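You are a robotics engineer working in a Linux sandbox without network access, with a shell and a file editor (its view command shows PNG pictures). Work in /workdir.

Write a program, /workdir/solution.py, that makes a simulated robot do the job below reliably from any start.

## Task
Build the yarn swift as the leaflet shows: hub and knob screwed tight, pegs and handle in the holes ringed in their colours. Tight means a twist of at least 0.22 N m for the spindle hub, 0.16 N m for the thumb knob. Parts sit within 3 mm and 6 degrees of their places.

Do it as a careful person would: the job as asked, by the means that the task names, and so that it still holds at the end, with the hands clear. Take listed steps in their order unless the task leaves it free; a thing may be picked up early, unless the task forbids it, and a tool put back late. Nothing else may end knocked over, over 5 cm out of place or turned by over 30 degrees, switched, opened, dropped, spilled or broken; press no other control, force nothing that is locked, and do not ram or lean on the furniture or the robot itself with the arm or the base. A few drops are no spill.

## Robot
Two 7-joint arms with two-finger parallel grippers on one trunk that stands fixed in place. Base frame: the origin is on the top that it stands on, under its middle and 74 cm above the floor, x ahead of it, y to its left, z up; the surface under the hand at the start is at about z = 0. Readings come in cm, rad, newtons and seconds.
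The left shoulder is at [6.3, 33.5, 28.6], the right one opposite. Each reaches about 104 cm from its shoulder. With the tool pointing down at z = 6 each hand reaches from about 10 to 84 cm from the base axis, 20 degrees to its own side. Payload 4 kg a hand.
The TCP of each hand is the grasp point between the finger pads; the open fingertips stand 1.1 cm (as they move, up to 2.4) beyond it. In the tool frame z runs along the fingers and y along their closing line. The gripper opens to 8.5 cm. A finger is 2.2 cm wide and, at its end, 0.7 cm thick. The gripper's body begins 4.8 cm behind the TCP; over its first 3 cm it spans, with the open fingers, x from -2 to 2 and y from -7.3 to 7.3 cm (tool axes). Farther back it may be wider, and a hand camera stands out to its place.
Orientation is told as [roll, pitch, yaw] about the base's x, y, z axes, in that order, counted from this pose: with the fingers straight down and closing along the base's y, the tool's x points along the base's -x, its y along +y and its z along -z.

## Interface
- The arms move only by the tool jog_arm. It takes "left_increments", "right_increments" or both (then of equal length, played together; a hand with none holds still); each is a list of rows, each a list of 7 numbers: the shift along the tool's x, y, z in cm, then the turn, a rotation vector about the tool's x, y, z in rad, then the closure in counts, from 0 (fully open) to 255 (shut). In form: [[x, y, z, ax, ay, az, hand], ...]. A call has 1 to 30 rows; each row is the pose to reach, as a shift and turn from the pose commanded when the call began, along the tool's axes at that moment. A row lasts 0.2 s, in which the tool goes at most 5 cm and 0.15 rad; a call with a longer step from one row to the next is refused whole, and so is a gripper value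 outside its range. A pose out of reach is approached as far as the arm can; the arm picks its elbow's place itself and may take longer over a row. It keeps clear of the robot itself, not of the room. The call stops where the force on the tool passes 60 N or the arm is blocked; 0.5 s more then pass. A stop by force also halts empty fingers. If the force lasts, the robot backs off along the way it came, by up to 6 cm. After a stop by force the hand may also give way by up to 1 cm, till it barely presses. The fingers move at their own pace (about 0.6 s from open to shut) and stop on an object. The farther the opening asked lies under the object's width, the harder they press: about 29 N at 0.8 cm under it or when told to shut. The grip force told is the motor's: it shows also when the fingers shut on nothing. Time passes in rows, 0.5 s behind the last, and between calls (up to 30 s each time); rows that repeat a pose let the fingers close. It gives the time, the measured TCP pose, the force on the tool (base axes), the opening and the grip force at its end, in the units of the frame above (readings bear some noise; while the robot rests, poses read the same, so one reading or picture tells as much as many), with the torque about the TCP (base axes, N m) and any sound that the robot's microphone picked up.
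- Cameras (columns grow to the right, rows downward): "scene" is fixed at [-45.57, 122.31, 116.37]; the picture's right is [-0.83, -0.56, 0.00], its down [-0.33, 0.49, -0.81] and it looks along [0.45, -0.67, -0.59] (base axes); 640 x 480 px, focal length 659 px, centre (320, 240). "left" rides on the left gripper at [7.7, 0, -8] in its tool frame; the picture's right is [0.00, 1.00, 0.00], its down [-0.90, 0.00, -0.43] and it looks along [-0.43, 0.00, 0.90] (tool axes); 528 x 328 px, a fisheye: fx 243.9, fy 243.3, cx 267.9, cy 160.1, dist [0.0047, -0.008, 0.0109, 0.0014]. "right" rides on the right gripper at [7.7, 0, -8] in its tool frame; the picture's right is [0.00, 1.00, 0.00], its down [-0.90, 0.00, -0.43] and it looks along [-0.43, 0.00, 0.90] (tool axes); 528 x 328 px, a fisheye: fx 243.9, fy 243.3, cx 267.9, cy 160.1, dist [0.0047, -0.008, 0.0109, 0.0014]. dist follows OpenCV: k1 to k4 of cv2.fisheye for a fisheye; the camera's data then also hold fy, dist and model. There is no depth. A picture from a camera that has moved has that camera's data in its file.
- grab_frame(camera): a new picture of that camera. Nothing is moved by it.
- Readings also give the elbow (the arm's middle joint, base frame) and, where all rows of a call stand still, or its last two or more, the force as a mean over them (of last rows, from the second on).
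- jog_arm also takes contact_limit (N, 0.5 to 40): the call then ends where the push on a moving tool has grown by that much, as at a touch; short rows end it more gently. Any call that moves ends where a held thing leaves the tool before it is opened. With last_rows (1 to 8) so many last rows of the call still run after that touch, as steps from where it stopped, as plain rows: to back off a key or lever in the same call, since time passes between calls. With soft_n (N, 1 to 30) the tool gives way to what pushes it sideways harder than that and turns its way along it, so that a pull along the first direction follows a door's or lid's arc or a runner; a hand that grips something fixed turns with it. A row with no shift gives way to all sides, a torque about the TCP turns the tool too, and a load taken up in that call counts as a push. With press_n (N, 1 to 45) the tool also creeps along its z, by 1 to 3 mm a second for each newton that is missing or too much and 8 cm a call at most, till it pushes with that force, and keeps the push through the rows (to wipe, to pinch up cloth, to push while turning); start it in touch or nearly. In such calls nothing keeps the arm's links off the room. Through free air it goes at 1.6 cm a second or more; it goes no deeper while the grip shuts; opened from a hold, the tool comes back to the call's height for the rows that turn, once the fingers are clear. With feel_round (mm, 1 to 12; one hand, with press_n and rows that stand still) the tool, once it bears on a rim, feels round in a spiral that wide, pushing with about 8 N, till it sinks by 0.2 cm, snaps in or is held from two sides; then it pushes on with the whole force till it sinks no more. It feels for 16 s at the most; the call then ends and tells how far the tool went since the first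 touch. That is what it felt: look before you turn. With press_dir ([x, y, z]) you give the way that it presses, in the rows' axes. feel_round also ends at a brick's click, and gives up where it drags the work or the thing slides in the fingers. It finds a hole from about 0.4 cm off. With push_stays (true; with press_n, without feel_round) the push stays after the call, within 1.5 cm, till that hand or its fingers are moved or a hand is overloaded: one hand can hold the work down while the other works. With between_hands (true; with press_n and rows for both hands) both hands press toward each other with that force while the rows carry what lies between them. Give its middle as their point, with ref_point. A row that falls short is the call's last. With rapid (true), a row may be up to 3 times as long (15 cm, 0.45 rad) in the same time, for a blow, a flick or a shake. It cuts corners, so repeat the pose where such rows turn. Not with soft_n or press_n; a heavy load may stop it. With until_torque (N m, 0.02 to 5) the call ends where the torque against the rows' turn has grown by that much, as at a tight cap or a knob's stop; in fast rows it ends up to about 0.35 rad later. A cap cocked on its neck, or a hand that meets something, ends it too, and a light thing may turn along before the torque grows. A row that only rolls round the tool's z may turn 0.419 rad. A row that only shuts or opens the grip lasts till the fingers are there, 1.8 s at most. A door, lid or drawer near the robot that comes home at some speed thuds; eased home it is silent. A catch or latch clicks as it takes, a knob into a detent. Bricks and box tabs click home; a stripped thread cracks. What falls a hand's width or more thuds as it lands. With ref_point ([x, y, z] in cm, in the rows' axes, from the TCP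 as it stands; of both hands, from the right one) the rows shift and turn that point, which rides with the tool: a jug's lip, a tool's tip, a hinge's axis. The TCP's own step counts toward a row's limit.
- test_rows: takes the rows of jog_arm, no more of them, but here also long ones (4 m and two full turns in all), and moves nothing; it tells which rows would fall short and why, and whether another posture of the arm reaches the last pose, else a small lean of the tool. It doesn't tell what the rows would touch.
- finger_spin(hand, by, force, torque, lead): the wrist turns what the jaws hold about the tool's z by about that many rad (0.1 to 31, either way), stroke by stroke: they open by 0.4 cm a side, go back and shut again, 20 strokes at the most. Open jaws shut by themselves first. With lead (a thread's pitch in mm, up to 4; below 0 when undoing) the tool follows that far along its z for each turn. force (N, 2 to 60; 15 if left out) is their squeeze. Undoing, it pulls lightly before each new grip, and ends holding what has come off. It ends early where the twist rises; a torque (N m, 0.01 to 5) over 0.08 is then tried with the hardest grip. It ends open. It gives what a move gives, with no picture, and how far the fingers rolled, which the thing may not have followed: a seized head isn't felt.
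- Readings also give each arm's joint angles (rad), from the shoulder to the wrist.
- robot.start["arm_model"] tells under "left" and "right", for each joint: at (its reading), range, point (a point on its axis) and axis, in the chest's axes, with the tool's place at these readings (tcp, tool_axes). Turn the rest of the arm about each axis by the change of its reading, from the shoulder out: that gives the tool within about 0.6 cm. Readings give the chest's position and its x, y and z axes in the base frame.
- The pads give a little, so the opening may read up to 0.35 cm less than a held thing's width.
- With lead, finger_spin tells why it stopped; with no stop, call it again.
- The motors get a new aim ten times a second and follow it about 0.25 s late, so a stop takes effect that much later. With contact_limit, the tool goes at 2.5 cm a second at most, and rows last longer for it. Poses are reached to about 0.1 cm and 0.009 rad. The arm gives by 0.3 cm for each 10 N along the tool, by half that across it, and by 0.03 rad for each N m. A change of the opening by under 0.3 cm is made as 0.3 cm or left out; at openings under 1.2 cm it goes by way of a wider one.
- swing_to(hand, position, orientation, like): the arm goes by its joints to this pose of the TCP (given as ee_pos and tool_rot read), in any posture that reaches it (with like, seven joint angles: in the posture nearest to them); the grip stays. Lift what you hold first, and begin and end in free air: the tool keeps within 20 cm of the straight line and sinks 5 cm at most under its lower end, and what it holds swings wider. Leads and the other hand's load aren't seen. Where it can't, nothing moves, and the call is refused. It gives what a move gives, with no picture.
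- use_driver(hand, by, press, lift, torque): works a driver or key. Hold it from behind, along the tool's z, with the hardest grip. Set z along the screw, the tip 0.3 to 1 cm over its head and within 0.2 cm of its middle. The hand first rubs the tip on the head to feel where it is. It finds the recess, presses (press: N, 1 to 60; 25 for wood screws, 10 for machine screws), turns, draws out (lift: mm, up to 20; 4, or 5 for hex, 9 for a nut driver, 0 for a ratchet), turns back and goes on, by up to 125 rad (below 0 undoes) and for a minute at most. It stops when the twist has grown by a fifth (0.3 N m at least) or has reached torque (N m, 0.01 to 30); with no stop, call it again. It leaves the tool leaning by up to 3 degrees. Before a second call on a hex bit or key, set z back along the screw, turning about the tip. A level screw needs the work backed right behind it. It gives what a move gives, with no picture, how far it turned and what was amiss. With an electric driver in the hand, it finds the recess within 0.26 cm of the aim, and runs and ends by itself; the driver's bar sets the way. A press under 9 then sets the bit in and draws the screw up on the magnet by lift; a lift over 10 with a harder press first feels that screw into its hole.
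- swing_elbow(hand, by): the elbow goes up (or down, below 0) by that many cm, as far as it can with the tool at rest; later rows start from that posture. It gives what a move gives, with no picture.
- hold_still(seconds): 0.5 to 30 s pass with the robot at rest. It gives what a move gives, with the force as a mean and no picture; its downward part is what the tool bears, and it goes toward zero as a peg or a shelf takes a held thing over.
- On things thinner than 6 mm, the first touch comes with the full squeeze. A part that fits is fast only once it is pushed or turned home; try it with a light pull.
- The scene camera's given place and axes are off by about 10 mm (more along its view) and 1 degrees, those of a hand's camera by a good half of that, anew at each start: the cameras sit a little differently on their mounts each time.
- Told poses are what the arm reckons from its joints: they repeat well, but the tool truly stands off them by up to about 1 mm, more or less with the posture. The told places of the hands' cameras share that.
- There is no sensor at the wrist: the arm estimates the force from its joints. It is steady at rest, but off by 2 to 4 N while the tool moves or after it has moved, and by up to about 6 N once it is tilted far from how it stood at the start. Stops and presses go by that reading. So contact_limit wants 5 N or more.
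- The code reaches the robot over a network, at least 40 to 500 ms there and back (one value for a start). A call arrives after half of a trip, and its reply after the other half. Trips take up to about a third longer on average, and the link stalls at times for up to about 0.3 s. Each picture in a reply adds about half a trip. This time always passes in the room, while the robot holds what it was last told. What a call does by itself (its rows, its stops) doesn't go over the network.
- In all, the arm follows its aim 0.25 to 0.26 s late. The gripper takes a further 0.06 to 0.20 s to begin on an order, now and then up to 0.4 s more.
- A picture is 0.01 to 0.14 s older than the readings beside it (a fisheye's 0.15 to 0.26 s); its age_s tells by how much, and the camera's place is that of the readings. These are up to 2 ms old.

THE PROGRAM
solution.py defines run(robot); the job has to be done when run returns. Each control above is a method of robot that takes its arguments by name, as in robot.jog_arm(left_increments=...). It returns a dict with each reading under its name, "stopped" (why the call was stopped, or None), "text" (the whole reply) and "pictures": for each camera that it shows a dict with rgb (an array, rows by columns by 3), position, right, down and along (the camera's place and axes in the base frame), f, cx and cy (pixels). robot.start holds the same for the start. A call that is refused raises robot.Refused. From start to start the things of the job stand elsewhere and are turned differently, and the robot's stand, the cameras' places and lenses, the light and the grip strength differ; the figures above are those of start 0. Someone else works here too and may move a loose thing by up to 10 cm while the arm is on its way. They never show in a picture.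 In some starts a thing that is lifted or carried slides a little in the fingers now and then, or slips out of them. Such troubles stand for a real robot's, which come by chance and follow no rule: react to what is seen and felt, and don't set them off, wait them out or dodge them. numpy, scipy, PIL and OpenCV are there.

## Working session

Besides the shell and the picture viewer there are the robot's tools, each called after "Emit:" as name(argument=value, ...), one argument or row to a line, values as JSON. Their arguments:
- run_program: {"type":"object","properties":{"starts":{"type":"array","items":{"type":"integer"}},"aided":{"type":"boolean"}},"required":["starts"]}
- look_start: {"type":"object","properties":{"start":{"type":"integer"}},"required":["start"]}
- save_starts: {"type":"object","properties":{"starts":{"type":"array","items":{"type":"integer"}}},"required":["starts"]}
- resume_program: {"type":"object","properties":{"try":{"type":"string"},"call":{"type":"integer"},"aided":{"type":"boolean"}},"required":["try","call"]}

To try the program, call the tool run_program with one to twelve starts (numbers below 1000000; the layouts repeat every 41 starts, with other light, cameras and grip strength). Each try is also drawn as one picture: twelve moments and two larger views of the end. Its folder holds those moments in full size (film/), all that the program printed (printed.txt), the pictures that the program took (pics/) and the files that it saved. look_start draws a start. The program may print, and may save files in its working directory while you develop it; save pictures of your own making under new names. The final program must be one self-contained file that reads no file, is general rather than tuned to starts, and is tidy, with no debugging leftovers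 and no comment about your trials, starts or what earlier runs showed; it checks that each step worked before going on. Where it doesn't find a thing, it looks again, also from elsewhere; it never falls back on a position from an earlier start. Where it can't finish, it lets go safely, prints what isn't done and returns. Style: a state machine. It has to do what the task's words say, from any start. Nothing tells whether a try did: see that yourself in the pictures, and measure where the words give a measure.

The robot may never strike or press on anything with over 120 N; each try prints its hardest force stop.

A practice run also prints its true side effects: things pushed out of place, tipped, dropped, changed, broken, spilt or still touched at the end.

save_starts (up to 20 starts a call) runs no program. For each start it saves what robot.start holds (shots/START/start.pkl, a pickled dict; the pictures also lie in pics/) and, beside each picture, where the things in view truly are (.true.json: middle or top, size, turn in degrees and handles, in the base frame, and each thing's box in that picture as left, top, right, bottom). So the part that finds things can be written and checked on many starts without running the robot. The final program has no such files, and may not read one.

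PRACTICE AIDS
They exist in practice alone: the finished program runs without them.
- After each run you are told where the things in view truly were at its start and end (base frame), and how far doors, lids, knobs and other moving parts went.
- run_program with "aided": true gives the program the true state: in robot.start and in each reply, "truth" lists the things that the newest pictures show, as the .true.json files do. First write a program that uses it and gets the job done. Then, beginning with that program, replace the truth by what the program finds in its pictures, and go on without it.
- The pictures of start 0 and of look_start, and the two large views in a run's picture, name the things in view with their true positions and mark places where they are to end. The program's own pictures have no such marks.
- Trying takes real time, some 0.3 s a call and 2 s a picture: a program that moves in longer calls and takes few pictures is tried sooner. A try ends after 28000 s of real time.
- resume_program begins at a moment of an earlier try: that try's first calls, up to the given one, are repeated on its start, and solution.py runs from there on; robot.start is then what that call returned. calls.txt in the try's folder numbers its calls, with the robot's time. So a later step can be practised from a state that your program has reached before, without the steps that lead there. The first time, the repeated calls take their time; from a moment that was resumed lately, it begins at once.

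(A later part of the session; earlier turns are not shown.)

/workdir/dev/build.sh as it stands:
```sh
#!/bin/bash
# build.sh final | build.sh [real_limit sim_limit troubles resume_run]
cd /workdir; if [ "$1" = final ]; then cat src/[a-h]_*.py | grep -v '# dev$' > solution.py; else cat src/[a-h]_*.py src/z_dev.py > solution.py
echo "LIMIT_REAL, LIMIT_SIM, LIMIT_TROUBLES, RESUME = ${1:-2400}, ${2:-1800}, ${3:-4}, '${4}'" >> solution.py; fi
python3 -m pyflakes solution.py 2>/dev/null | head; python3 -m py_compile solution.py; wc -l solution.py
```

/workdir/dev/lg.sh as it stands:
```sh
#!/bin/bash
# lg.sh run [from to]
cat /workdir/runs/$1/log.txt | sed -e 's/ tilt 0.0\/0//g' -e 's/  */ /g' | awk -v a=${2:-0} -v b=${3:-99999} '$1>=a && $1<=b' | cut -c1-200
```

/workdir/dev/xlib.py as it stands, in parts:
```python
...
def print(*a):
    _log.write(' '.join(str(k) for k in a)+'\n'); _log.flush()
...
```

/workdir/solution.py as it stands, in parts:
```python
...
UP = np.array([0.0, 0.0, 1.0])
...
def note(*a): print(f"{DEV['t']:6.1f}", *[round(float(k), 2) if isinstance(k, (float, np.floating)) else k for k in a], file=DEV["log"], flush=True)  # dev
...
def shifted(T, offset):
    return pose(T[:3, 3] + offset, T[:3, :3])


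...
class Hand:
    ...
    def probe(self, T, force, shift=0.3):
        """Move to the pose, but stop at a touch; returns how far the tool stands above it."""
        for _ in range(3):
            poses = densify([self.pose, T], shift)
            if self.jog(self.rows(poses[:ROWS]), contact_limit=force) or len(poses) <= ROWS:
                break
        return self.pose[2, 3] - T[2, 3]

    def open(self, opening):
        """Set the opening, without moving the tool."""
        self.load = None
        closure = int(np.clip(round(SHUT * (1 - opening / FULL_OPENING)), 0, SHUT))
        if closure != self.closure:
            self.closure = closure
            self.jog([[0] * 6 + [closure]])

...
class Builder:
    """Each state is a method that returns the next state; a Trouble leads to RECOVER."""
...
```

Emit:
resume_program(
  try="035_start91",
  call=124,
  aided=true,
)

```text
start 91: the program ran to its end; ended at 381 s after 60 calls; force stops 0; side effects: none; picture: runs/036_start91/film.png
truly, at the start (base frame, cm): studded foot bar middle [22.1, -11.6, 2.1], turned 16.0 degrees; cross foot bar middle [48.5, -3.7, 1.4], turned 92.0 degrees; bearing ring middle [30.5, 1.3, 0.4], turned 109.0 degrees; bearing ring middle [36.7, 28.4, 0.4], turned -80.0 degrees; lower arm middle [25.7, 18.9, 1.1], turned -7.0 degrees; upper arm middle [36.0, -37.1, 1.1], turned 2.0 degrees; skein peg middle [30.9, -44.2, 5.8], turned -5.0 degrees; skein peg middle [35.4, -44.6, 5.8], turned -5.0 degrees; skein peg middle [39.9, -44.9, 5.8], turned -5.0 degrees; skein peg middle [44.4, -45.3, 5.8], turned -5.0 degrees; winding handle middle [47.0, -30.0, 2.7], turned 22.0 degrees; spindle hub middle [22.9, 29.6, 1.8], turned -151.0 degrees; thumb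 knob middle [41.2, -20.7, 1.2], turned 122.0 degrees; peg block middle [35.4, -44.6, 1.2], turned -95.0 degrees; yarn swift leaflet middle [63.6, 2.8, 13.3], turned -88.0 degrees
truly, at the end (base frame, cm): studded foot bar middle [26.2, -5.5, 2.1], turned 14.0 degrees; cross foot bar middle [26.1, -5.5, 1.4], turned 104.0 degrees; bearing ring middle [30.5, 1.3, 0.4], turned 109.0 degrees; bearing ring middle [36.7, 28.4, 0.4], turned -80.0 degrees; lower arm middle [25.7, 18.9, 1.1], turned -7.0 degrees; upper arm middle [36.0, -37.1, 1.1], turned 2.0 degrees; skein peg middle [30.9, -44.2, 5.8], turned -5.0 degrees; skein peg middle [35.4, -44.6, 5.8], turned -5.0 degrees; skein peg middle [39.9, -44.9, 5.8], turned -5.0 degrees; skein peg middle [44.4, -45.3, 5.8], turned -5.0 degrees; winding handle middle [47.0, -30.0, 2.7], turned 22.0 degrees; spindle hub middle [26.2, -5.5, 6.8], turned 42.0 degrees; thumb knob middle [41.2, -20.7, 1.2], turned 122.0 degrees; felt needle pad middle [28.5, 76.0, 0.8], turned 0.0 degrees; yarn cone middle [34.0, 84.5, 3.2], turned 0.0 degrees; yarn swift leaflet middle [63.6, 2.8, 13.3], turned -88.0 degrees
^^^^^^^^^^^^^^^^^^^^^^^^^^^^^^^^^^^^^^^^^^^^^^^^^^^^^^^^^^^^^^
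  File "solution.py", line 987, in jog
    return jog({self: rows}, **options)
  File "solution.py", line 1030, in jog
    reply = first.robot.jog_arm(**{f"{hand.side}_increments": rows[hand] for hand in rows}, **options)
  File "solution.py", line 2543, in call
    raise Watchdog(f"calls {s.n} real {time.time() - s.t0:.0f} sim {DEV['t']} troubles {DEV.get('troubles')}")
<run_path>.Watchdog: calls 61 real 260 sim 380.6 troubles None
```

Emit:
resume_program(
  try="035_start110",
  call=308,
  aided=true,
)

```text
start 110: the program ran to its end; ended at 827 s after 93 calls; force stops 0; side effects: swift high is still touched; picture: runs/037_start110/film.png
truly, at the start (base frame, cm): studded foot bar middle [36.7, 19.6, 2.1], turned -140.0 degrees; cross foot bar middle [29.4, 56.3, 1.4], turned 42.0 degrees; bearing ring middle [54.3, 50.5, 0.4], turned 96.0 degrees; bearing ring middle [47.9, 44.6, 0.4], turned 41.0 degrees; lower arm middle [32.5, 38.8, 1.1], turned -1.0 degrees; upper arm middle [28.9, -12.2, 1.1], turned -2.0 degrees; skein peg middle [26.1, -21.2, 5.8], turned -4.0 degrees; skein peg middle [30.6, -21.6, 5.8], turned -4.0 degrees; skein peg middle [35.1, -21.9, 5.8], turned -4.0 degrees; skein peg middle [39.6, -22.2, 5.8], turned -4.0 degrees; winding handle middle [33.3, -27.3, 2.7], turned 61.0 degrees; spindle hub middle [15.7, 12.7, 1.8], turned 14.0 degrees; thumb knob middle [35.0, -1.8, 1.2], turned 142.0 degrees; yarn swift leaflet middle [59.8, 13.4, 13.3], turned -88.0 degrees; peg block middle [30.6, -21.6, 1.2], turned -94.0 degrees
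truly, at the end (base frame, cm): studded foot bar middle [29.4, 14.1, 2.1], turned -116.0 degrees; cross foot bar middle [29.4, 14.0, 1.4], turned -26.0 degrees; bearing ring middle [54.3, 50.5, 0.4], turned 96.0 degrees; bearing ring middle [29.4, 14.1, 6.1], turned -16.0 degrees; lower arm middle [32.5, 38.8, 1.1], turned -1.0 degrees; upper arm middle [34.5, -17.9, 5.7], turned 45.0 degrees; skein peg middle [25.0, -23.9, 6.6], turned -20.0 degrees; skein peg middle [29.4, -25.8, 6.0], turned -14.0 degrees; skein peg middle [34.5, -26.3, 6.0], turned -8.0 degrees; skein peg middle [39.0, -26.9, 6.0], turned -7.0 degrees; winding handle middle [33.3, -27.3, 2.7], turned 61.0 degrees; spindle hub middle [29.4, 14.1, 6.7], turned 37.0 degrees; thumb knob middle [35.0, -1.8, 1.2], turned 142.0 degrees; peg block middle [30.3, -23.0, 2.1], turned -98.0 degrees; yarn swift leaflet middle [59.8, 13.4, 13.3], turned -88.0 degrees
PICK: the upper arm isn't where it was
INSERT: the swift isn't where it stood
en = self.lookout.measure_hold(hand, self.observe(part))
                                              ~~~~~~~~~~~~^^^^^^
  File "solution.py", line 1962, in observe
    view = self.hand.look()
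  File "solution.py", line 885, in look
    picture = self.robot.grab_frame(camera=self.side)
  File "solution.py", line 2543, in call
    raise Watchdog(f"calls {s.n} real {time.time() - s.t0:.0f} sim {DEV['t']} troubles {DEV.get('troubles')}")
<run_path>.Watchdog: calls 94 real 262 sim 826.5 troubles 2
```

```bash
cd /workdir; dev/lg.sh 036_start91 | grep -v "stroke" | sed -n 1,45p | cut -c1-170; dev/lg.sh 037_start110 | head -4; ls runs/035_*/state_00624*
```

```text
 204.5 /workdir/runs/035_start91/state_00204.4.pkl
 204.5 PLAN spindle hub
 204.5 saved, call None real 0.0
 204.5 try spindle hub right 0.42 from [ 0.83 52.9 3.6 1.79 -0. -0. ] to [ 0.93 33.39 7. 4.04 -0. -0. ] open 5.38 True True
 204.5 PICK spindle hub
 208.8 confirm spindle hub matched 0.85 like 0.85 sight 1.0 moved [ 0.15 -0.17] [spindle [-0.1 -0.18 0. ] ]
 213.4 grasp off [ 0.01 0.05 -0.05]
 216.6 CARRY spindle hub
 216.6 DROPS {}
 226.3 elbow right [ 0.37 0.52 -0.75 2.15 0.57 0.69 0.31] [ 0.57 0.45 -0.48 2.15 0.35 0.62 0.54] 1.4
 227.7 INSERT spindle hub
 227.7 hold 1.5 1.5 slid [ 0.21 -0.13 0.11] 0.55 [spindle [-0.19 0.14 0.72] tilt 0.4/2]
 227.7 swift matched 0.99 like 0.95 [studded [ 0.01 -0.13 -0.05] y-0.4]
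 229.8 hold 1.45 1.45 slid [-0.07 -0.01 0.44] -1.77 [spindle [-0.14 0.04 0.23] tilt 1.7/1]
 229.8 swift matched 0.99 like 0.84 [studded [ 0.02 -0.13 -0.05] y-0.4]
 231.7 over [-0.05 -0.01 1.07]
 233.0 lowered 0.78 [0.1 0. 0.1]
 250.6 | ['the right tool went since the first touch: [0.13, 0.12, -0.08]'] z 7.72 F [-4.7 -1.6 6.4]
 250.6 felt 0.21 [0.09 0.23]
 250.6 SCREW spindle hub
 263.9 elbow right [ 0.33 0.63 -0.83 2.16 0.76 0.67 1.6 ] [ 0.64 0.5 -0.37 2.17 0.34 0.53 2.02] 1.7
 380.6 Traceback (most recent call last):
 380.6 END real 260.09
 625.2 /workdir/runs/035_start91/state_00625.1.pkl
 625.2 PLAN upper arm
 625.2 saved, call None real 0.0
 625.2 try upper arm right 4.07 from [-0.11 33.6 2.7 3.28 0. 0. ] to [ 1.31 31.62 9.2 2.22 0. 0. ] open 4.8 True True
runs/035_start110/state_00624.9.pkl
```

```bash
cd /workdir; dev/build.sh 170 900 6 '035_start110'
```

```text
2607 solution.py
```

Emit:
resume_program(
  try="035_start110",
  call=308,
  aided=true,
)

```text
start 110: the program ran to its end; ended at 728 s after 53 calls; force stops 0; side effects: none; picture: runs/038_start110/film.png
truly, at the start (base frame, cm): studded foot bar middle [36.7, 19.6, 2.1], turned -140.0 degrees; cross foot bar middle [29.4, 56.3, 1.4], turned 42.0 degrees; bearing ring middle [54.3, 50.5, 0.4], turned 96.0 degrees; bearing ring middle [47.9, 44.6, 0.4], turned 41.0 degrees; lower arm middle [32.5, 38.8, 1.1], turned -1.0 degrees; upper arm middle [28.9, -12.2, 1.1], turned -2.0 degrees; skein peg middle [26.1, -21.2, 5.8], turned -4.0 degrees; skein peg middle [30.6, -21.6, 5.8], turned -4.0 degrees; skein peg middle [35.1, -21.9, 5.8], turned -4.0 degrees; skein peg middle [39.6, -22.2, 5.8], turned -4.0 degrees; winding handle middle [33.3, -27.3, 2.7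], turned 61.0 degrees; spindle hub middle [15.7, 12.7, 1.8], turned 14.0 degrees; thumb knob middle [35.0, -1.8, 1.2], turned 142.0 degrees; yarn swift leaflet middle [59.8, 13.4, 13.3], turned -88.0 degrees; peg block middle [30.6, -21.6, 1.2], turned -94.0 degrees
truly, at the end (base frame, cm): studded foot bar middle [29.3, 14.2, 2.1], turned -116.0 degrees; cross foot bar middle [29.3, 14.2, 1.4], turned -26.0 degrees; bearing ring middle [54.3, 50.5, 0.4], turned 96.0 degrees; bearing ring middle [29.3, 14.2, 6.1], turned -17.0 degrees; lower arm middle [29.3, 14.2, 7.6], turned -112.0 degrees; upper arm middle [28.9, -12.2, 1.1], turned -2.0 degrees; skein peg middle [26.1, -21.2, 5.8], turned -4.0 degrees; skein peg middle [30.6, -21.6, 5.8], turned -4.0 degrees; skein peg middle [35.1, -21.9, 5.8], turned -4.0 degrees; skein peg middle [39.6, -22.2, 5.8], turned -4.0 degrees; winding handle middle [33.3, -27.3, 2.7], turned 61.0 degrees; spindle hub middle [29.3, 14.2, 6.7], turned 36.0 degrees; thumb knob middle [35.0, -1.8, 1.2], turned 142.0 degrees; peg block middle [30.6, -21.6, 1.2], turned -94.0 degrees; yarn swift leaflet middle [59.8, 13.4, 13.3], turned -88.0 degrees
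CARRY: the lower arm slipped out of the fingers
               ~~~~~~~~~~~~^^^^^^^
  File "solution.py", line 979, in reaches
    text = self.robot.test_rows(**{f"{self.side}_increments": self.rows([poses[k] for k in picks])})["text"]
           ~~~~~~~~~~~~~~~~~~~~^^^^^^^^^^^^^^^^^^^^^^^^^^^^^^^^^^^^^^^^^^^^^^^^^^^^^^^^^^^^^^^^^^^^^
  File "solution.py", line 2543, in call
    raise Watchdog(f"calls {s.n} real {time.time() - s.t0:.0f} sim {DEV['t']} troubles {DEV.get('troubles')}")
<run_path>.Watchdog: calls 54 real 171 sim 727.3 troubles 1
```

```bash
cd /workdir; dev/lg.sh 038_start110 | cut -c1-190
```

```text
 625.2 /workdir/runs/035_start110/state_00624.9.pkl
 625.2 PLAN lower arm
 625.2 saved, call None real 0.0
 625.2 try lower arm left 0.7 from [ 0.25 23.94 2.91 2.88 -0.26 -0. ] to [-0.58 29.41 9.41 1.69 -0.26 -0. ] open 4.8 True True
 625.2 PICK lower arm
 631.3 confirm lower arm matched 0.97 like 0.98 sight 0.55 moved [-0.02 0.03] [lower [-0.14 0.05 0. ] y0.2]
 636.5 grasp off [ 0.05 -0.01 0.03]
 639.3 CARRY lower arm
 639.3 DROPS {}
 641.2 | ['stopped in row 4 (left hand): the held thing left the tool'] z 11.97 F [-0.8 1. -0.9]
 641.2 TROUBLE CARRY the lower arm slipped out of the fingers 
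 641.2 RECOVER lower arm
 643.8 SEARCH lower arm
 659.4 find fallen lower arm 0 0.96 [32.33 38.94 1.1 ] [lower [-0.07 0.04 0. ] y0.1]
 659.4 settle lower arm [1.2, 0.4, 0.66, 0.38, 1.16, -0.17, 0.64, 0.34]
 659.4 settled [32.34 38.94 1.1 ] [0. 0. 1.] [lower [-0.06 0.04 -0. ] y0.1]
 659.4 PLAN lower arm
 659.4 saved, call 23 real 38.91
 659.4 try lower arm left 1.42 from [ 0.19 30.4 2.7 2.92 0. 0. ] to [-0.79 30.94 9.2 1.91 0. 0. ] open 4.8 True True
 659.4 PICK lower arm
 668.1 confirm lower arm matched 0.97 like 0.96 sight 0.87 moved [ 0.05 -0.01] [lower [-0.01 0.03 0. ] y0.0]
 673.2 grasp off [ 0.02 0.04 -0.09]
 676.9 CARRY lower arm
 687.0 elbow left [ 0.18 0.31 -0.74 2.15 0.3 0.79 0.9 ] [ 0.35 0.27 -0.53 2.15 0.2 0.77 1.01] 1.5
 688.5 INSERT lower arm
 688.5 hold 1.96 1.96 slid [ 0.13 0.13 -0.11] 0.48 [lower [-0.11 0.01 0.06] y0.4 tilt 0.2/0]
 688.5 swift matched 0.99 like 0.85 [studded [-0.05 0.04 -0.05] y0.1]
 691.0 hold 1.96 1.96 slid [0.01 0.04 0.01] 0.08 [lower [-0.15 -0.03 0.1 ] y-0.1 tilt 0.2/0]
 691.0 swift matched 1.0 like 0.85 [studded [-0.08 0.01 -0.05] y0.2]
 693.2 over [0.03 0.11 4.55]
 695.4 lowered 3.12 [ 0.3 -0.1 -2.3]
 715.2 | ['the left tool went since the first touch: [0.06, 0.11, -0.35]'] z 8.76 F [-6.8 -1.6 6.1]
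 715.2 felt -0.3 [0.03 0.09]
 715.2 CHECK lower arm
 719.0 swift matched 0.87 like 0.84 [studded [-0.12 0.04 -0.05] y-0.1]
 719.0 sits lower arm [-0.02 -0.01 0.11] matched 0.95 like 0.93 0.8 [lower [-0.14 0.03 0.11] y-0.2 tilt 0.3/0]
 719.0 BUILT lower arm
 719.0 PLAN upper arm
 719.0 saved, call 46 real 162.64
 719.0 try upper arm left 1.08 from [-1.04 52.27 2.7 1.01 0. 0. ] to [-0.72 26.49 9.2 3.47 0. 0. ] open 4.8 True True
 719.0 PICK upper arm
 725.5 elbow left [ 0.64 0.84 -0.71 1.51 0.61 1.02 1.67] [ 0.84 0.75 -0.32 1.52 0.27 0.92 1.92] 1.8
 727.3 gone? winding handle 0.15 0.34 [winding [ 0.09 0.17 -0.05] ]
 727.3 confirm upper arm matched 0.97 like 0.98 sight 0.65 moved [-0.15 -0.14] [upper [-0.1 0.08 0. ] y0.2]
 727.3 PLAN upper arm
 727.3 saved, call 53 real 170.53
 727.3 SEARCH upper arm
 727.3 Traceback (most recent call last):
 727.3 END real 170.61
```

```bash
cd /workdir; cat >> src/z_dev.py <<'E'
JAM, _lower = {}, Builder.lower
def lower(self, tool, step):
    if step.part in JAM:
        note("JAM", self.hand.probe(shifted(tool, UP * JAM.pop(step.part)), 5.5, 0.25)); return False
    return _lower(self, tool, step)
Builder.lower = lower
E
dev/build.sh 300 1000 6 '035_start110'; echo 'JAM = {"lower arm": 2.3, "upper arm": 1.6}' >> solution.py
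```

```text
2613 solution.py
```

Emit:
resume_program(
  try="035_start110",
  call=308,
  aided=true,
)

```text
start 110: the program ran to its end; ended at 818 s after 101 calls; force stops 0; side effects: swift knob is still touched; picture: runs/039_start110/film.png
truly, at the start (base frame, cm): studded foot bar middle [36.7, 19.6, 2.1], turned -140.0 degrees; cross foot bar middle [29.4, 56.3, 1.4], turned 42.0 degrees; bearing ring middle [54.3, 50.5, 0.4], turned 96.0 degrees; bearing ring middle [47.9, 44.6, 0.4], turned 41.0 degrees; lower arm middle [32.5, 38.8, 1.1], turned -1.0 degrees; upper arm middle [28.9, -12.2, 1.1], turned -2.0 degrees; skein peg middle [26.1, -21.2, 5.8], turned -4.0 degrees; skein peg middle [30.6, -21.6, 5.8], turned -4.0 degrees; skein peg middle [35.1, -21.9, 5.8], turned -4.0 degrees; skein peg middle [39.6, -22.2, 5.8], turned -4.0 degrees; winding handle middle [33.3, -27.3, 2.7], turned 61.0 degrees; spindle hub middle [15.7, 12.7, 1.8], turned 14.0 degrees; thumb knob middle [35.0, -1.8, 1.2], turned 142.0 degrees; yarn swift leaflet middle [59.8, 13.4, 13.3], turned -88.0 degrees; peg block middle [30.6, -21.6, 1.2], turned -94.0 degrees
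truly, at the end (base frame, cm): studded foot bar middle [29.4, 14.0, 2.1], turned -116.0 degrees; cross foot bar middle [29.4, 14.0, 1.4], turned -26.0 degrees; bearing ring middle [29.4, 14.0, 9.1], turned 39.0 degrees; lower arm middle [29.4, 14.0, 7.6], turned -116.0 degrees; upper arm middle [29.4, 14.0, 7.6], turned -26.0 degrees; skein peg middle [26.1, -21.2, 5.8], turned -4.0 degrees; skein peg middle [30.6, -21.6, 5.8], turned -4.0 degrees; skein peg middle [35.1, -21.9, 5.8], turned -4.0 degrees; skein peg middle [39.6, -22.2, 5.8], turned -4.0 degrees; winding handle middle [33.3, -27.3, 2.7], turned 61.0 degrees; spindle hub middle [29.4, 14.0, 6.7], turned 37.0 degrees; thumb knob middle [29.4, 14.0, 11.2], turned 19.0 degrees; yarn swift leaflet middle [59.8, 13.4, 13.3], turned -88.0 degrees; peg block middle [30.6, -21.6, 1.2], turned -94.0 degrees
og([[0] * 6 + [closure]])
    ~~~~~~~~^^^^^^^^^^^^^^^^^^^^^^^
  File "solution.py", line 987, in jog
    return jog({self: rows}, **options)
  File "solution.py", line 1030, in jog
    reply = first.robot.jog_arm(**{f"{hand.side}_increments": rows[hand] for hand in rows}, **options)
  File "solution.py", line 2543, in call
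    raise Watchdog(f"calls {s.n} real {time.time() - s.t0:.0f} sim {DEV['t']} troubles {DEV.get('troubles')}")
<run_path>.Watchdog: calls 102 real 307 sim 817.4 troubles None
```

```bash
cd /workdir; dev/lg.sh 039_start110 | cut -c1-190 | grep -v "saved\|elbow"
```

```text
 625.2 /workdir/runs/035_start110/state_00624.9.pkl
 625.2 PLAN lower arm
 625.2 try lower arm left 0.7 from [ 0.25 23.94 2.91 2.88 -0.26 -0. ] to [-0.58 29.41 9.41 1.69 -0.26 -0. ] open 4.8 True True
 625.2 PICK lower arm
 631.4 confirm lower arm matched 0.98 like 0.98 sight 0.55 moved [-0.02 0.02] [lower [-0.14 0.04 0. ] y0.2]
 636.5 grasp off [-0.01 -0.01 -0.08]
 639.4 CARRY lower arm
 639.4 DROPS {}
 649.2 INSERT lower arm
 649.2 hold 1.83 1.83 slid [ 0.16 0.11 -0.09] 0.06 [lower [-0.06 0.05 0.09] y0.4 tilt 0.4/0]
 649.2 swift matched 0.97 like 0.85 [studded [-0.09 -0.05 -0.05] y0.1]
 651.5 hold 1.84 1.84 slid [ 0.02 0.02 -0.02] -0.05 [lower [-0.08 -0.03 0.05] y-0.1 tilt 0.1/0]
 651.5 swift matched 0.97 like 0.84 [studded [-0.06 -0.03 -0.05] y0.2]
 653.8 over [-0.01 -0. 4.49]
 656.1 JAM 0.81
 656.1 hold 1.77 1.77 slid [-0.02 0. -0.02] 0.78 [lower [-0.15 -0.01 0.08] y0.4 tilt 0.8/1]
 656.1 on pin? True [-0. 0.01 3.18]
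 656.1 CHECK lower arm
 660.2 swift matched 0.91 like 0.77 [studded [-0.09 -0.04 -0.05] y0.2]
 660.2 sits lower arm [-0.05 0.02 0.1 ] matched 0.96 like 0.99 0.51 [lower [-0.15 -0.01 0.1 ] y0.5 tilt 0.7/0]
 660.2 BUILT lower arm
 660.2 PLAN upper arm
 660.2 try upper arm left 0.81 from [-1.16 48.9 2.7 4.27 0. 0. ] to [-0.71 26.65 9.2 3.41 0. 0. ] open 4.8 True True
 660.2 PICK upper arm
 668.0 confirm upper arm matched 1.0 like 0.98 sight 0.57 moved [-0.16 -0.14] [upper [-0.11 0.08 0. ] y0.2]
 673.2 grasp off [ 0.03 -0.03 -0. ]
 676.9 CARRY upper arm
 681.7 INSERT upper arm
 681.7 hold 1.98 1.98 slid [ 0.07 0.03 -0.09] -0.01 [upper [0.03 0.03 0.06] y-0.4 tilt 0.3/0]
 681.7 swift matched 0.88 like 0.9 [studded [-0.1 0.05 -0.05] y0.2] [lower [-0.09 0.05 0. ] y0.6]
 684.1 hold 1.96 1.96 slid [-0. 0.01 -0.02] 0.03 [upper [-0.03 -0. 0.1 ] y-0.4 tilt 0.3/0]
 684.1 swift matched 0.81 like 0.96 [studded [-0.11 0.04 -0.05] y-0.3] [lower [-0.1 0.04 -0. ] y0.6]
 686.3 over [-0.01 0.05 3.38]
 688.9 JAM 0.44
 688.9 hold 1.99 1.99 slid [-0.01 -0.01 -0. ] 0.35 [upper [-0. -0.01 0.07] y-0.4 tilt 0.5/1]
 688.9 on pin? True [ 0.01 -0.05 2.07]
 688.9 CHECK upper arm
 692.7 swift matched 0.89 like 0.99 [studded [-0.14 0.05 -0.05] y-0.6] [lower [-0.03 0.04 -0. ] y-0.4]
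 692.7 sits upper arm [-0. -0.01 0.07] matched 0.9 like 0.96 0.52 [upper [-0.03 0.03 0.07] y0.6 tilt 0.3/0]
 692.7 BUILT upper arm
 692.7 PLAN bearing ring
 692.7 try bearing ring left 1.02 from [ 0.35 51.27 2.45 3.32 0. 0. ] to [-0.68 29.94 11.15 3.3 0. 0. ] open 4.9 True True
 692.7 PICK bearing ring
 702.5 confirm bearing ring matched 0.78 like 1.0 sight 1.0 moved [-0.01 -0. ] [bearing [-0.15 0.06 0. ] ]
 707.6 grasp off [-0.04 0.07 -0.05]
 710.8 CARRY bearing ring
 719.8 INSERT bearing ring
 719.8 hold 1.36 1.36 slid [-0.04 0.03 -0.03] 0.22 [bearing [-0.04 0.06 0.06] ]
 719.8 swift matched 0.92 like 0.94 [studded [-0.18 0.03 -0.05] y-0.0] [lower [-0.06 0.02 -0. ] y-0.3] [upper [-0.06 0.01 -0. ] y0.6]
 722.6 hold 1.72 1.72 slid [ 0.02 0.04 -0.01] -0.07 [bearing [-0.06 0. 0.06] tilt 0.1/0]
 722.6 swift matched 0.87 like 0.91 [studded [-0.18 -0. -0.05] y0.0] [lower [-0.06 -0.01 -0. ] y-0.3] [upper [-0.06 -0.02 0. ] y0.6]
 724.8 over [0. 0. 2.28]
 727.9 lowered 0.0 [-1. -1.2 0.5]
 727.9 CHECK bearing ring
 731.6 swift matched 0.93 like 0.94 [studded [-0.16 0.01 -0.05] y0.1] [lower [-0.04 0. -0. ] y-0.3] [upper [-0.05 -0.01 0. ] y-0.4]
 731.6 sits bearing ring [0. 0. 0.06] matched 0.82 like 0.75 0.56 [bearing [-0.06 0.01 0.06] ]
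 731.6 BUILT bearing ring
 731.6 PLAN thumb knob
 731.6 try thumb knob left 0.12 from [-0.88 45.27 2.62 3.49 0. 0. ] to [-0.68 29.95 12.97 4.09 0. 0. ] open 5.2 True True
 731.6 PICK thumb knob
 737.5 confirm thumb knob matched 0.85 like 0.85 sight 1.0 moved [-0.08 0.05] [thumb [-0.1 0.08 -0.05] ]
 742.8 grasp off [-0.03 0.06 -0.05]
 746.3 CARRY thumb knob
 751.2 INSERT thumb knob
 751.2 hold 1.83 1.83 slid [ 0.09 -0.04 -0.06] -0.03 [thumb [-0.07 -0.02 -0. ] tilt 0.2/0]
 751.2 swift matched 0.88 like 0.91 [studded [-0.12 0.04 -0.05] y-0.1] [lower [-0. 0.05 -0. ] y-0.3] [upper [ 0. 0.03 -0. ] y-0.4]
 753.6 hold 1.85 1.85 slid [ 0.04 0. -0.04] -0.0 [thumb [-0.07 -0.01 0.09] tilt 0.3/0]
 753.6 swift matched 0.89 like 0.92 [studded [-0.12 0.04 -0.05] y-0.1] [lower [ 0. 0.06 -0. ] y-0.3] [upper [ 0.02 0.02 -0. ] y-0.4]
 755.9 over [-0.03 -0.02 0.64]
 757.7 lowered 0.06 [-1.5 -0.4 0.9]
 757.7 SCREW thumb knob
 764.3 stroke 189.8 turns 0.53 at [29.57 14.06 12.84] [ 0.3 -0.5 4.9] [ 0.16 -0.1 0.1 ] 3.37 [21.5 32.79 67.7 ]
 782.9 stroke 234.93 turns 1.18 at [29.46 14.04 12.72] [-0.8 4.4 5.6] [-0.27 0.3 0.01] 3.37 [21.69 32.7 67.59]
 800.2 stroke 234.54 turns 1.83 at [29.38 14. 12.67] [-2.1 0.5 7.9] [-0.07 0.12 -0.08] 3.32 [23.6 34.7 66.81]
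 817.4 stroke 235.19 turns 2.48 at [29.46 14.03 12.58] [-0.1 0.2 7.6] [0.07 0.32 0.16] 3.41 [25.61 35.99 65.7 ]
 817.4 Traceback (most recent call last):
 817.4 END real 306.72
```

```bash
cd /workdir; dev/build.sh final; grep -n "note(\|trace(\|DEV\|truth\|peek\|pickle\|open(\"" solution.py | head; python3 - <<'E'
import re,ast
s=open('/workdir/solution.py').read()
t=ast.parse(s)
names=set()
for n in ast.walk(t):
    if isinstance(n,(ast.FunctionDef,ast.ClassDef)): names.add(n.name)
for n in t.body:
    if isinstance(n,ast.Assign):
        for x in ast.walk(n.targets[0]):
            if isinstance(x,ast.Name): names.add(x.id)
for n in sorted(names):
    if len(re.findall(r'\b%s\b'%n,s))<2 and n.upper() not in s: print('unused',n)
for n in sorted(names):
    if len(re.findall(r'\b%s\b'%n,s))<2 and n.isupper(): print('unused const',n)
# unused args
for f in ast.walk(t):
    if isinstance(f,ast.FunctionDef):
        used={x.id for x in ast.walk(f) if isinstance(x,ast.Name)}
        for a in f.args.args:
            if a.arg not in used and a.arg!='self': print('unused arg',f.name,a.arg)
print(max(map(len,s.split('\n'))), sum(len(l)>140 for l in s.split('\n')))
print([i+1 for i,(a,b,c) in enumerate(zip(*[s.split('\n')[k:] for k in range(3)])) if a==b==c==''])
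E
grep -n "#" solution.py | cut -c1-170
```

```text
2470 solution.py
152 13
[]
26:# ---------------------------------------------------------------- poses
88:# ---------------------------------------------------------------- shapes
286:# ---------------------------------------------------------------- pictures
288:# Each colour's tint (log red/green, log blue/green) runs from a washed-out to a full one, and its log brightness
289:# lies in a range; all are counted from the table top's.
303:# LOOKS_LIKE[colour, label]: how well that label in a picture suits a surface of that colour.
410:# ---------------------------------------------------------------- fitting shapes to pictures
541:        self.last_seen = None  # where to look first while it is lost
542:        self.step = None  # the step that built it in
543:        self.hole = None  # where it stands in the peg block
544:        self.dead_ends = []  # poses from which it couldn't be brought to its place
580:# ---------------------------------------------------------------- finding things
827:# ---------------------------------------------------------------- the hands
874:    # The arm's own coordinates of a tool pose: azimuth and radius about its base, height, twist, lean and bank.
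875:    # The twist is the yaw counted from the azimuth; the last joint limits it to less than a full turn.
1030:# ---------------------------------------------------------------- the leaflet's steps
1034:    on: str  # the part by which its place is told
1036:    entry: float = 0.0  # how far above its place it first meets the work
1037:    thread: float = 0.0  # how far above its place it rests before it is screwed down
1071:# The half sizes that the four bars cover, seen from above in the site's axes, in the order in which they are built.
1073:# How many of these bars are built while a thing still has to be kept clear of them; four for all others.
1077:# ---------------------------------------------------------------- grasps
1079:# Each part's width between the pads, and the levels on the standing part between which the pads hold it.
1083:# Where along a lying part the pads may hold it, the best place first, and how far they reach below its axis.
1086:# The costs of holding a bar so far from its middle, and of leaning the hand by so many degrees over a lying part.
1103:    hold: np.ndarray  # the part's pose in the tool frame
1212:# ---------------------------------------------------------------- the scene and plans in it
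1223:        self.tried = []  # the hand and the tool pose of each grasp so far; one that is due again didn't work
1542:# ---------------------------------------------------------------- keeping the scene up to date
1548:SLIDE_DOUBT = 0.35  # by how much a slid pose has to suit the picture better before it is believed
1808:# ---------------------------------------------------------------- the state machine
1816:# Direction in degrees, radius and height about the arm's base, as for the left hand.
1818:TROUBLES_PER_STEP, PATIENCE = 8, 2700.0  # so many mishaps at one step, and so many seconds in all
1821:PALM = 4.87  # how far the palm lies behind the TCP
1822:PALM_PRESS, PAD_PRESS = 0.75, 0.35  # how far the hand is sent on past a touch; the arm answers with about 23 N a cm
1850:            except Exception as trouble:  # whatever goes wrong, the hands have to let go and get clear
1857:    # ------------------------------------------------------------ getting about
1935:    # ------------------------------------------------------------ the first look
2019:    # ------------------------------------------------------------ one part after the other
2371:    # ------------------------------------------------------------ the end
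2428:    # ------------------------------------------------------------ when something goes wrong
```

```bash
cd /workdir; sed -n 1,95p src/c_vision.py; sed -n 75,250p src/d_find.py
```

```text
# ---------------------------------------------------------------- pictures

# Each colour's tint (log red/green, log blue/green) runs from a washed-out to a full one, and its log brightness
# lies in a range; all are counted from the table top's.
PALETTE = {
    BLUE: ((-0.02, 0.02), (0.01, -0.01), (-1.1, 0.4)),
    GREY: ((0.085, -0.07), (0.14, -0.14), (-0.7, 1.0)),
    DARK: ((0.06, -0.03), (0.16, -0.12), (-9.0, -0.95)),
    MINT: ((0.02, -0.17), (0.04, -0.24), (-0.2, 1.0)),
    BROWN: ((0.24, -0.14), (0.43, -0.37), (-9.0, -0.35)),
    TAN: ((0.25, -0.31), (0.35, -0.49), (-1.1, 0.4)),
    YELLOW: ((0.215, -0.53), (0.28, -0.9), (-1.5, 0.4)),
    GREEN: ((-0.2, -0.32), (-0.6, -0.68), (-9.0, -0.3)),
    TEAL: ((-0.35, -0.05), (-1.0, -0.02), (-9.0, -0.3)),
    RED: ((0.6, -0.03), (1.3, -0.15), (-9.0, -0.3)),
}

# LOOKS_LIKE[colour, label]: how well that label in a picture suits a surface of that colour.
LOOKS_LIKE = np.eye(NOTHING + 1)
LOOKS_LIKE[STEEL, [GREY, DARK]] = 1.0
LOOKS_LIKE[BROWN, DARK] = 0.8


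def sample(image, pixels, interpolation=cv2.INTER_LINEAR, outside=0):
    """The image's values at a two-dimensional array of pixels."""
    return cv2.remap(image, pixels.astype(np.float32), None, interpolation, borderValue=outside)


class View:
    """One picture of a hand camera, with each pixel labelled by its colour."""

    def __init__(self, picture, hand):
        self.hand = hand
        self.told_camera = camera_pose(picture)
        self.tool = self.told_camera @ inverse(hand.told_mount)
        self.focal = np.array([picture["f"], picture["fy"]])
        self.centre = np.array([picture["cx"], picture["cy"]])
        self.distortion = np.r_[np.array(picture["dist"])[::-1], 1.0]
        self.rgb = np.asarray(picture["rgb"], np.float32)
        self.fingers = (finger_solids(hand.opening), self.tool)
        red, green, blue = np.log(cv2.GaussianBlur(self.rgb, (0, 0), 0.8) + 5).transpose(2, 0, 1)
        self.tints = np.dstack([red - green, blue - green, (red + green + blue) / 3])
        rows, columns = np.indices(red.shape)
        self.in_lens = np.hypot(columns - self.centre[0], rows - self.centre[1]) < 258
        self.contrast = cv2.GaussianBlur(np.abs(self.tints[..., 2] - cv2.GaussianBlur(self.tints[..., 2], (0, 0), 2.0)), (0, 0), 1.0)
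        self.labels, self.near_green = None, None

    @property
    def camera(self):
        return self.told_camera @ self.hand.correction

    @property
    def eye(self):
        return self.camera[:3, 3]

    def project(self, points, camera=None):
        local = apply(inverse(self.camera if camera is None else camera), points)
        radius = np.maximum(np.hypot(local[..., 0], local[..., 1]), 1e-9)
        angle = np.arctan2(radius, local[..., 2])
        scale = angle * np.polyval(self.distortion, np.minimum(angle, 1.3) ** 2) / radius
        return local[..., :2] * scale[..., None] * self.focal + self.centre

    def table_tints(self):
        """The tints seen in front of the robot, where most of the picture is table top."""
        x, y = np.meshgrid(np.arange(10, 46, 0.5), np.arange(-25, 25, 0.5))
        pixels = self.project(np.dstack([x, y, 0 * x]))
        seen = sample(self.unhidden([self.fingers]).astype(np.uint8), pixels, cv2.INTER_NEAREST) > 0
        return sample(self.tints, pixels)[seen]

    def label(self):
        """Label the pixels, taking the table top as the measure of colour cast and of brightness."""
        self.tints[..., :2] -= self.hand.table_tint
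        clear = self.unhidden([self.fingers])
        brightness = self.tints[..., 2]
        table = (clear & (norm(self.tints[..., :2]) < 0.05)).astype(np.float32)
        usual = np.percentile(brightness[table > 0 if table.sum() > 500 else clear], 60)
        table *= np.abs(brightness - usual) < 0.5
        total, weight = (cv2.blur(cv2.blur(a, (91, 91)), (91, 91)) for a in (table * brightness, table))
        brightness -= (total + 0.05 * usual) / (weight + 0.05)
        distances = []
        for pale, full, levels in PALETTE.values():
            (da, db), a, b = np.subtract(full, pale).tolist(), self.tints[..., 0] - pale[0], self.tints[..., 1] - pale[1]
            share = np.clip((a * da + b * db) / (da * da + db * db), 0, 1)
            distances.append((a - share * da) ** 2 + (b - share * db) ** 2 + (0.2 * (brightness - np.clip(brightness, *levels))) ** 2)
        self.labels = np.where(clear, np.array(list(PALETTE))[np.argmin(distances, 0)], HIDDEN).astype(np.uint8)
        self.near_green = cv2.dilate((self.labels == GREEN).astype(np.uint8), np.ones((7, 7), np.uint8))
        return self

    def unhidden(self, bodies):
        """The pixels that none of the bodies covers."""
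        covered = np.zeros(self.in_lens.shape, np.uint8)
        for solids, T in bodies:
            eye = apply(inverse(T), self.eye)
            for solid in solids:
    body, around, detail = np.where(counts > 0, hits / np.maximum(counts, 1e-12), (0, 1, 0.5))
    return body * around * (0.7 + 0.3 * detail), whole


def rating(part, views, others, matched):
    """How well a fitted pose is borne out, by the colours and by the share of the outline that is matched."""
    score, sight = likeness(part, views, others)
    return (2 * score + min(matched, score + 0.2)) / 3 if sight > 0.3 and part.cloud[:, 2].min() > -0.5 else 0.0


def spots_seen(part, views, others):
    """How many more of the part's holes and dark pads show where they are due than don't, in each view."""
    count, bodies = 0, [part.body] + [other.body for other in others if other is not part]
    for view, spot in itertools.product(views, [solid for solid in part.shape.solids if solid.colour == DARK]):
        points = apply(part.pose, spot.centre + np.outer((0, -1, 1), (spot.radius + 0.85, 0, 0)))
        pixels = view.project(points)[None]
        if view.meets(points[:1], bodies)[2][0] == id(spot) and view.labels_at(pixels)[0, 0] != HIDDEN:
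            inside, *beside = sample(view.tints, pixels)[0, :, 2]
            count += 1 if inside < min(beside) - 0.15 else -1
    return count / len(views)


def resting(shape, rotation, x, y):
    """The pose in which the shape, turned so, rests on the table with its middle over the point."""
    T = pose((0, 0, 0), rotation)
    return shifted(T, np.r_[(x, y) - apply(T, shape.middle)[:2], -apply(T, shape.corners)[:, 2].min()])


def levelled(part):
    """The part's rotation after the least turn that lays it on a face, or a turned part on its side."""
    up = part.pose[2, :3]
    face = part.pose[:3, :3] @ max((up * (0, 0, 1), up * (part.shape.is_turned, 1, 0)), key=norm)
    axis = np.cross(face, UP)
    return turn(axis / max(norm(axis), 1e-9) * np.arctan2(norm(axis), face[2])) @ part.pose[:3, :3]


def settle(part, views, others):
    """Make out which side of a fallen part is up, and whether it leans on something; returns how well that is borne out."""
    others = [other for other in others if other is not part and is_near(other, part)]
    shape, middle, level = part.shape, part.middle, levelled(part)
    if not shape.is_turned:
        turns = [turn(UP * flip) @ turn([roll, 0, 0]) for flip in (0, np.pi)[:1 + (shape.colour == YELLOW)] for roll in np.arange(4) * np.pi / 2]
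    elif abs(level[2, 2]) < 0.7:
        turns = [np.eye(3), level.T @ turn(UP * np.pi) @ level]
    else:
        turns = [np.eye(3)] + [turn([np.pi, 0, 0])] * (shape.colour == TEAL)
    starts = [(resting(shape, level @ R, *middle[:2]), ON_TABLE, 0.0) for R in turns]
    if others or shape.colour in (RED, BROWN):
        starts += [(part.pose @ pose(shape.middle - R @ shape.middle, R), ASKEW, 0.04) for R in turns]
    ranked = []
    for part.pose, spread, doubt in starts:
        score = rating(part, views, others, fit(part, views, others, spread, (1.5, 0.8, 0.4)))
        ranked.append((score + 0.04 * spots_seen(part, views, others) - doubt, part.pose))
    note("   settle", part.name, [round(float(r[0]), 2) for r in ranked])  # dev
    score, part.pose = max(ranked, key=lambda entry: entry[0])
    return score


def is_near(a, b):
    return norm(a.cloud[::7, None] - b.cloud[::7]).min() < 6


def stances(shape):
    """The ways in which a shape can rest on the table, the usual ones first; what is long lies along x."""
    if shape.is_turned:
        turns = [(0, 0, 0), (0, np.pi / 2, 0)] + [(np.pi, 0, 0)] * (shape.colour == TEAL)
    else:
        turns = [(0, 0, 0)] + [(np.pi / 2, 0, 0), (np.pi, 0, 0)] * int(shape.size[1] < 4)
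    poses = [pose(-turn(t) @ shape.middle, turn(t)) for t in turns]
    return [shifted(T, -UP * apply(T, shape.corners)[:, 2].min()) for T in poses]


class TableMap:
    """A grid over the table on which the pictures are laid, seen from above."""

    def __init__(self, low=(-20, -95), high=(95, 95), cell=0.5):
        self.cell = cell
        x, y = np.meshgrid(*(np.arange(a, b, cell) for a, b in zip(low, high)), indexing="ij")
        self.points = np.dstack([x, y, 0 * x])

    def tally(self, views, height, colours, hidden_by=()):
        """For each cell at that height: the weights of the views that show one of the colours there, and of all that see it."""
        points = self.points + UP * height
        showing, seeing = np.zeros((2, *points.shape[:2]), np.float32)
        for view in views:
            labels = np.where(view.unhidden(hidden_by), view.labels, HIDDEN).astype(np.uint8) if hidden_by else view.labels
            labels = sample(labels, view.project(points), cv2.INTER_NEAREST, HIDDEN)
            weight = (np.abs(view.eye[2] - height) / norm(points - view.eye)) ** 2
            showing += weight * np.isin(labels, colours)
            seeing += weight * (labels != HIDDEN)
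        return showing, seeing

    def match(self, evidence, patches, yaws, count, apart):
        """The best places (score, x, y, yaw) for a pattern of weighted rectangles (weight, x range, y range)."""
        size = int(max(np.hypot(np.abs(x).max(), np.abs(y).max()) for _, x, y in patches) / self.cell) + 1
        offsets = np.dstack(np.mgrid[-size:size + 1, -size:size + 1]) * self.cell
        best, best_yaw = np.full(evidence.shape, -np.inf), np.zeros(evidence.shape)
        for yaw in yaws:
            u, v = offsets @ heading(yaw)[:2], offsets @ heading(yaw + np.pi / 2)[:2]
            masks = [(weight, (x[0] <= u) & (u <= x[1]) & (y[0] <= v) & (v <= y[1])) for weight, x, y in patches]
            kernel = sum(weight * mask / max(1, mask.sum()) for weight, mask in masks)
            score = cv2.filter2D(evidence, -1, kernel.astype(np.float32), borderType=cv2.BORDER_CONSTANT)
            best_yaw[score > best] = yaw
            best = np.maximum(best, score)
        places = []
        for _ in range(count):
            cell = np.unravel_index(best.argmax(), best.shape)
            places.append((best[cell], *self.points[cell][:2], best_yaw[cell]))
            away = (self.points - self.points[cell]) @ turn(UP * best_yaw[cell])
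            best[norm(away[..., :2] / apart) < 1] = -np.inf
        return places


def proposals(part, views, others, grid, stance):
    """Poses in that stance at which the pictures show a patch of the part's colour and size."""
    shape = part.shape
    corners = apply(stance, np.vstack([solid.corners for solid in shape.bulk if solid.colour == shape.colour]))
    low, high = corners.min(0), corners.max(0)
    half, middle = (high - low)[:2] / 2, (high + low) / 2
    is_round = shape.is_turned and abs(stance[2, 2]) > 0.9
    covers = [([solid for solid in other.shape.bulk if solid.colour == shape.colour or apply(other.pose, solid.corners)[:, 2].max() > low[2] + 0.3],
               other.pose) for other in others]
    showing, seeing = grid.tally(views, middle[2], [shape.colour] + [GREEN] * (shape.colour == BROWN), covers)
    evidence = showing / (seeing + 0.05)
    patches = [(weight, (-x, x), (-y, y)) for weight, (x, y) in ((1.6, half * (0.85 if is_round else 1)), (-1.6, half + 1.2))]
    yaws = [0.0] if is_round else np.arange(0, np.pi, min(0.4, 1.2 / half.max()))
    places = grid.match(evidence, patches, yaws, 5 if is_round or half.max() > 2 else 2, np.maximum(2.5, half))
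    flips = [0] if is_round else deg(np.arange(0, 360, 15)) if half.max() < 2 else [0, np.pi]
    slides = (0, -1.5) if shape is SHAPES["upper arm"] else (0,)
    return [flat_pose(x, y, 0, yaw + flip) @ shifted(stance, -middle * (1, 1, 0) - (slide, 0, 0))
            for score, x, y, yaw in places if score > max(0.1, 0.4 * places[0][0]) for flip in flips for slide in slides]


def find(part, views, others, allowed, least, rests=None, spread=ON_TABLE):
    """Search the views for the part in any of its rests; its pose is left at None unless it scores at least so much."""
    others, grid = [other for other in others if other is not part], TableMap()
    best = (least, None)
    for stance in rests or stances(part.shape):
        ranked = []
        for part.pose in proposals(part, views, others, grid, stance):
            if allowed(part):
                ranked.append((likeness(part, views, others)[0], part.pose))
        for _, part.pose in sorted(ranked, key=lambda entry: -entry[0])[:3]:
            near = [other for other in others if norm(other.middle - part.middle) < 10 + (other.shape.size.max() + part.shape.size.max()) / 2]
            matched = fit(part, views, near, spread, (1.0, 0.4) if spread is ON_TABLE else (2.5, 1.0, 0.4))
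            score = rating(part, views, near, matched)
            trace('   ', part.name, stance[2, 2].round(), part.middle, np.degrees(part.yaw).round(), round(score, 2), round(matched, 2))  # dev
            if score > best[0] and allowed(part):
                best = (score, part.pose)
        if best[0] > 0.82 and best[1] is not None:
            break
        best = (best[0] + 0.02, best[1])
    part.pose = best[1]
    return best[0] if part.pose is not None else 0.0


def find_table(views):
    """The pose of the table top, its x pointing at the wall behind it."""
    grid = TableMap((-50, -110), (110, 110), 1.0)
    showing, seeing = grid.tally(views, 0, [BLUE])
    patches = [(weight, (-x, x), (-y, y)) for weight, (x, y) in ((1, TABLE_HALF), (-1, TABLE_HALF + 8))]
    _, x, y, yaw = grid.match((showing - 0.4 * seeing) / (seeing + 0.05), patches, deg(np.arange(-75, 76, 1.5)), 1, 1)[0]
    return flat_pose(x, y, 0, yaw)


def find_leaflet(views, ahead):
    """The leaflet's pose: where a piece as wide as it is cut out of the table top, its front towards the robot."""
    grid = TableMap((25, -70), (95, 70))
    showing, seeing = grid.tally(views, 0, [BLUE])
    blue = np.minimum(2 * showing / (seeing + 0.02), 1)
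    patches = [(-2, (-9.65, -7), (-21, 21)), (-1, (-9.65, 0), (-21, -18)), (-1, (-9.65, 0), (18, 21)), (-1, (-9.65, 5), (-21, 21)),
               (1, (-12.5, -9.65), (-21, 21)), (0.5, (-9.65, -3), (21, 24)), (0.5, (-9.65, -3), (-24, -21))]
    score, x, y, yaw = grid.match(blue, patches, ahead + deg(np.arange(-40, 41, 1.5)), 1, 1)[0]
    return flat_pose(x, y, 0, yaw) if score > 0.6 else None
```

```bash
cd /workdir; python3 -m pyflakes --version; python3 - <<'E'
import ast,builtins
s=open('/workdir/solution.py').read()
t=ast.parse(s)
G={x.id for n in t.body if isinstance(n,(ast.Assign,)) for x in ast.walk(n.targets[0]) if isinstance(x,ast.Name)}|{n.name for n in t.body if isinstance(n,(ast.FunctionDef,ast.ClassDef))}|{(a.asname or a.name) for n in t.body if isinstance(n,(ast.Import,ast.ImportFrom)) for a in n.names}|set(dir(builtins))
def funcs(body):
    for n in body:
        if isinstance(n,ast.FunctionDef): yield n
        elif isinstance(n,ast.ClassDef): yield from funcs(n.body)
for f in funcs(t.body):
    st={x.id for x in ast.walk(f) if isinstance(x,ast.Name) and isinstance(x.ctx,ast.Store)}|{x.name for x in ast.walk(f) if isinstance(x,ast.ExceptHandler) and x.name}
    ar={a.arg for x in ast.walk(f) if isinstance(x,ast.arguments) for a in x.args+[x.vararg,x.kwarg] if a}|{x.name for x in ast.walk(f) if isinstance(x,ast.FunctionDef)}
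    ld={x.id for x in ast.walk(f) if isinstance(x,ast.Name) and isinstance(x.ctx,ast.Load)}
    if st-ld-{'_'}: print('unused local',f.name,st-ld-{'_'})
    if ld-st-ar-G: print('UNDEFINED',f.name,ld-st-ar-G)
import re
attrs=set(re.findall(r'self\.(\w+)',s))
for a in attrs:
    if len(re.findall(r'\.%s\b'%a,s))<2 and 'def '+a not in s: print('attr once',a)
for i,l in enumerate(s.split('\n')):
    if len(l)>140: print(i+1,len(l))
E
sed -n 76,90p solution.py; sed -n 2290,2300p solution.py
```

```text
unused local reaches {'refusal'}
unused local find_block {'score'}
unused local confirm {'sight'}
unused local height_over {'sight'}
552 143
694 145
772 148
795 142
1133 144
1264 142
1302 150
1387 146
1505 152
1562 142
1889 151
2244 143
2314 144
    """The tool pointing down, its camera looking along yaw; lean > 0 lays the hand over away from its camera."""
    return pose(position, turn(UP * yaw) @ turn([bank, lean, 0]) @ TOOL_DOWN)


def tool_angles(T):
    """Yaw, lean and bank of a tool pose: the inverse of tool_pose."""
    M = T[:3, :3] @ TOOL_DOWN
    axis = np.cross(M[2], UP)
    swing = axis * np.arctan2(norm(axis), M[2, 2]) / max(norm(axis), 1e-9)
    return azimuth((M @ turn(-swing))[:, 0]), swing[1], swing[0]


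# ---------------------------------------------------------------- shapes

BLUE, BROWN, TAN, YELLOW, GREEN, TEAL, RED, GREY, DARK, MINT, STEEL, HIDDEN, NOTHING = range(13)
        return short + sag < 0.45

    def screw(self):
        """Turn the part down its thread stroke by stroke, pressing so that the foot stays put, and tighten it."""
        hand, part, step = self.hand, self.hand.load, self.todo[0]
        seat = self.scene.place(step)[2, 3]
        level, turned = min(seat + step.thread, part.pose[2, 3]), 0.0
        hand.jog(hand.rows([shifted(hand.pose, -UP * 0.2)]))
        while turned < step.thread / PITCH + 4:
            before = hand.here[3]
            stopped = self.stroke(np.clip(before - TWIST_LOW, 0.1, STROKE), ROW_TURN, 1.3 * step.tight if level < seat + 0.3 else None)
python3.13: No module named pyflakes
```

```bash
cd /workdir; for n in 552 694 772 795 1133 1264 1302 1387 1505 1562 1889 2244 2314; do sed -n "${n}p" solution.py; done
```

```text
        return any(norm((T - old)[:3, 3]) < 2.5 and T[:3, axis] @ old[:3, axis] > 0.95 and T[2, 2] - old[2, 2] < 0.3 for old in self.dead_ends)
        turns = [turn(UP * flip) @ turn([roll, 0, 0]) for flip in (0, np.pi)[:1 + (shape.colour == YELLOW)] for roll in np.arange(4) * np.pi / 2]
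    covers = [([solid for solid in other.shape.bulk if solid.colour == shape.colour or apply(other.pose, solid.corners)[:, 2].max() > low[2] + 0.3],
            near = [other for other in others if norm(other.middle - part.middle) < 10 + (other.shape.size.max() + part.shape.size.max()) / 2]
        return [Grasp(pad_pose(centre, azimuth(axis) + flip, deg(lean), width, max(0.12, centre[2] - depth), centre[2] + np.array([-0.2, 0.2])),
        if box_corners(boxes[[1, 2, 3, 5, 6, 7, 8, 9, 10, 11]], grasp.tool)[:, 2].min() < 0.1 or box_gap(boxes[8:], grasp.tool, own, 1) < 0.1:
                push(grasp.cost + strain + travel + 2 * failures, "grip", (index, hand), Move(part, hand, hold, grasp.width, 0, lifted=lifted), grasp)
        options = [(grasp.cost + min(max(hand.strain(shifted(grasp.tool, UP * lift)) for lift in (0, LOOK_HEIGHT)) for hand in self.hands), grasp)
            return next((c for c in (at(coordinates, coordinates[2] + lift) for lift in (*range(8), *range(8, 26, 2))) if is_free(c, 1.9)), coordinates)
        parts = [part for part in [scene.block, *scene.loose] if part.pose is None and (scene.block.pose is not None or part not in pegs_due)]
        places = [np.array([hand.sign * direction, 52, 36, np.pi - side * np.pi / 2, 0, -side * deg(42)]) for direction in deg(np.arange(-60, 81, 20))]
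                tool = self.aim(seats if part.shape.is_turned else [min(seats, key=lambda seat: abs(wrap(azimuth(seat[1][:, 0]) - part.yaw)))])
        poses = [axis @ flat_pose(0, 0, -PITCH * a / (2 * np.pi), -a) @ inverse(axis) @ hand.pose for a in np.linspace(0, angle, count + 1)[1:]]
```

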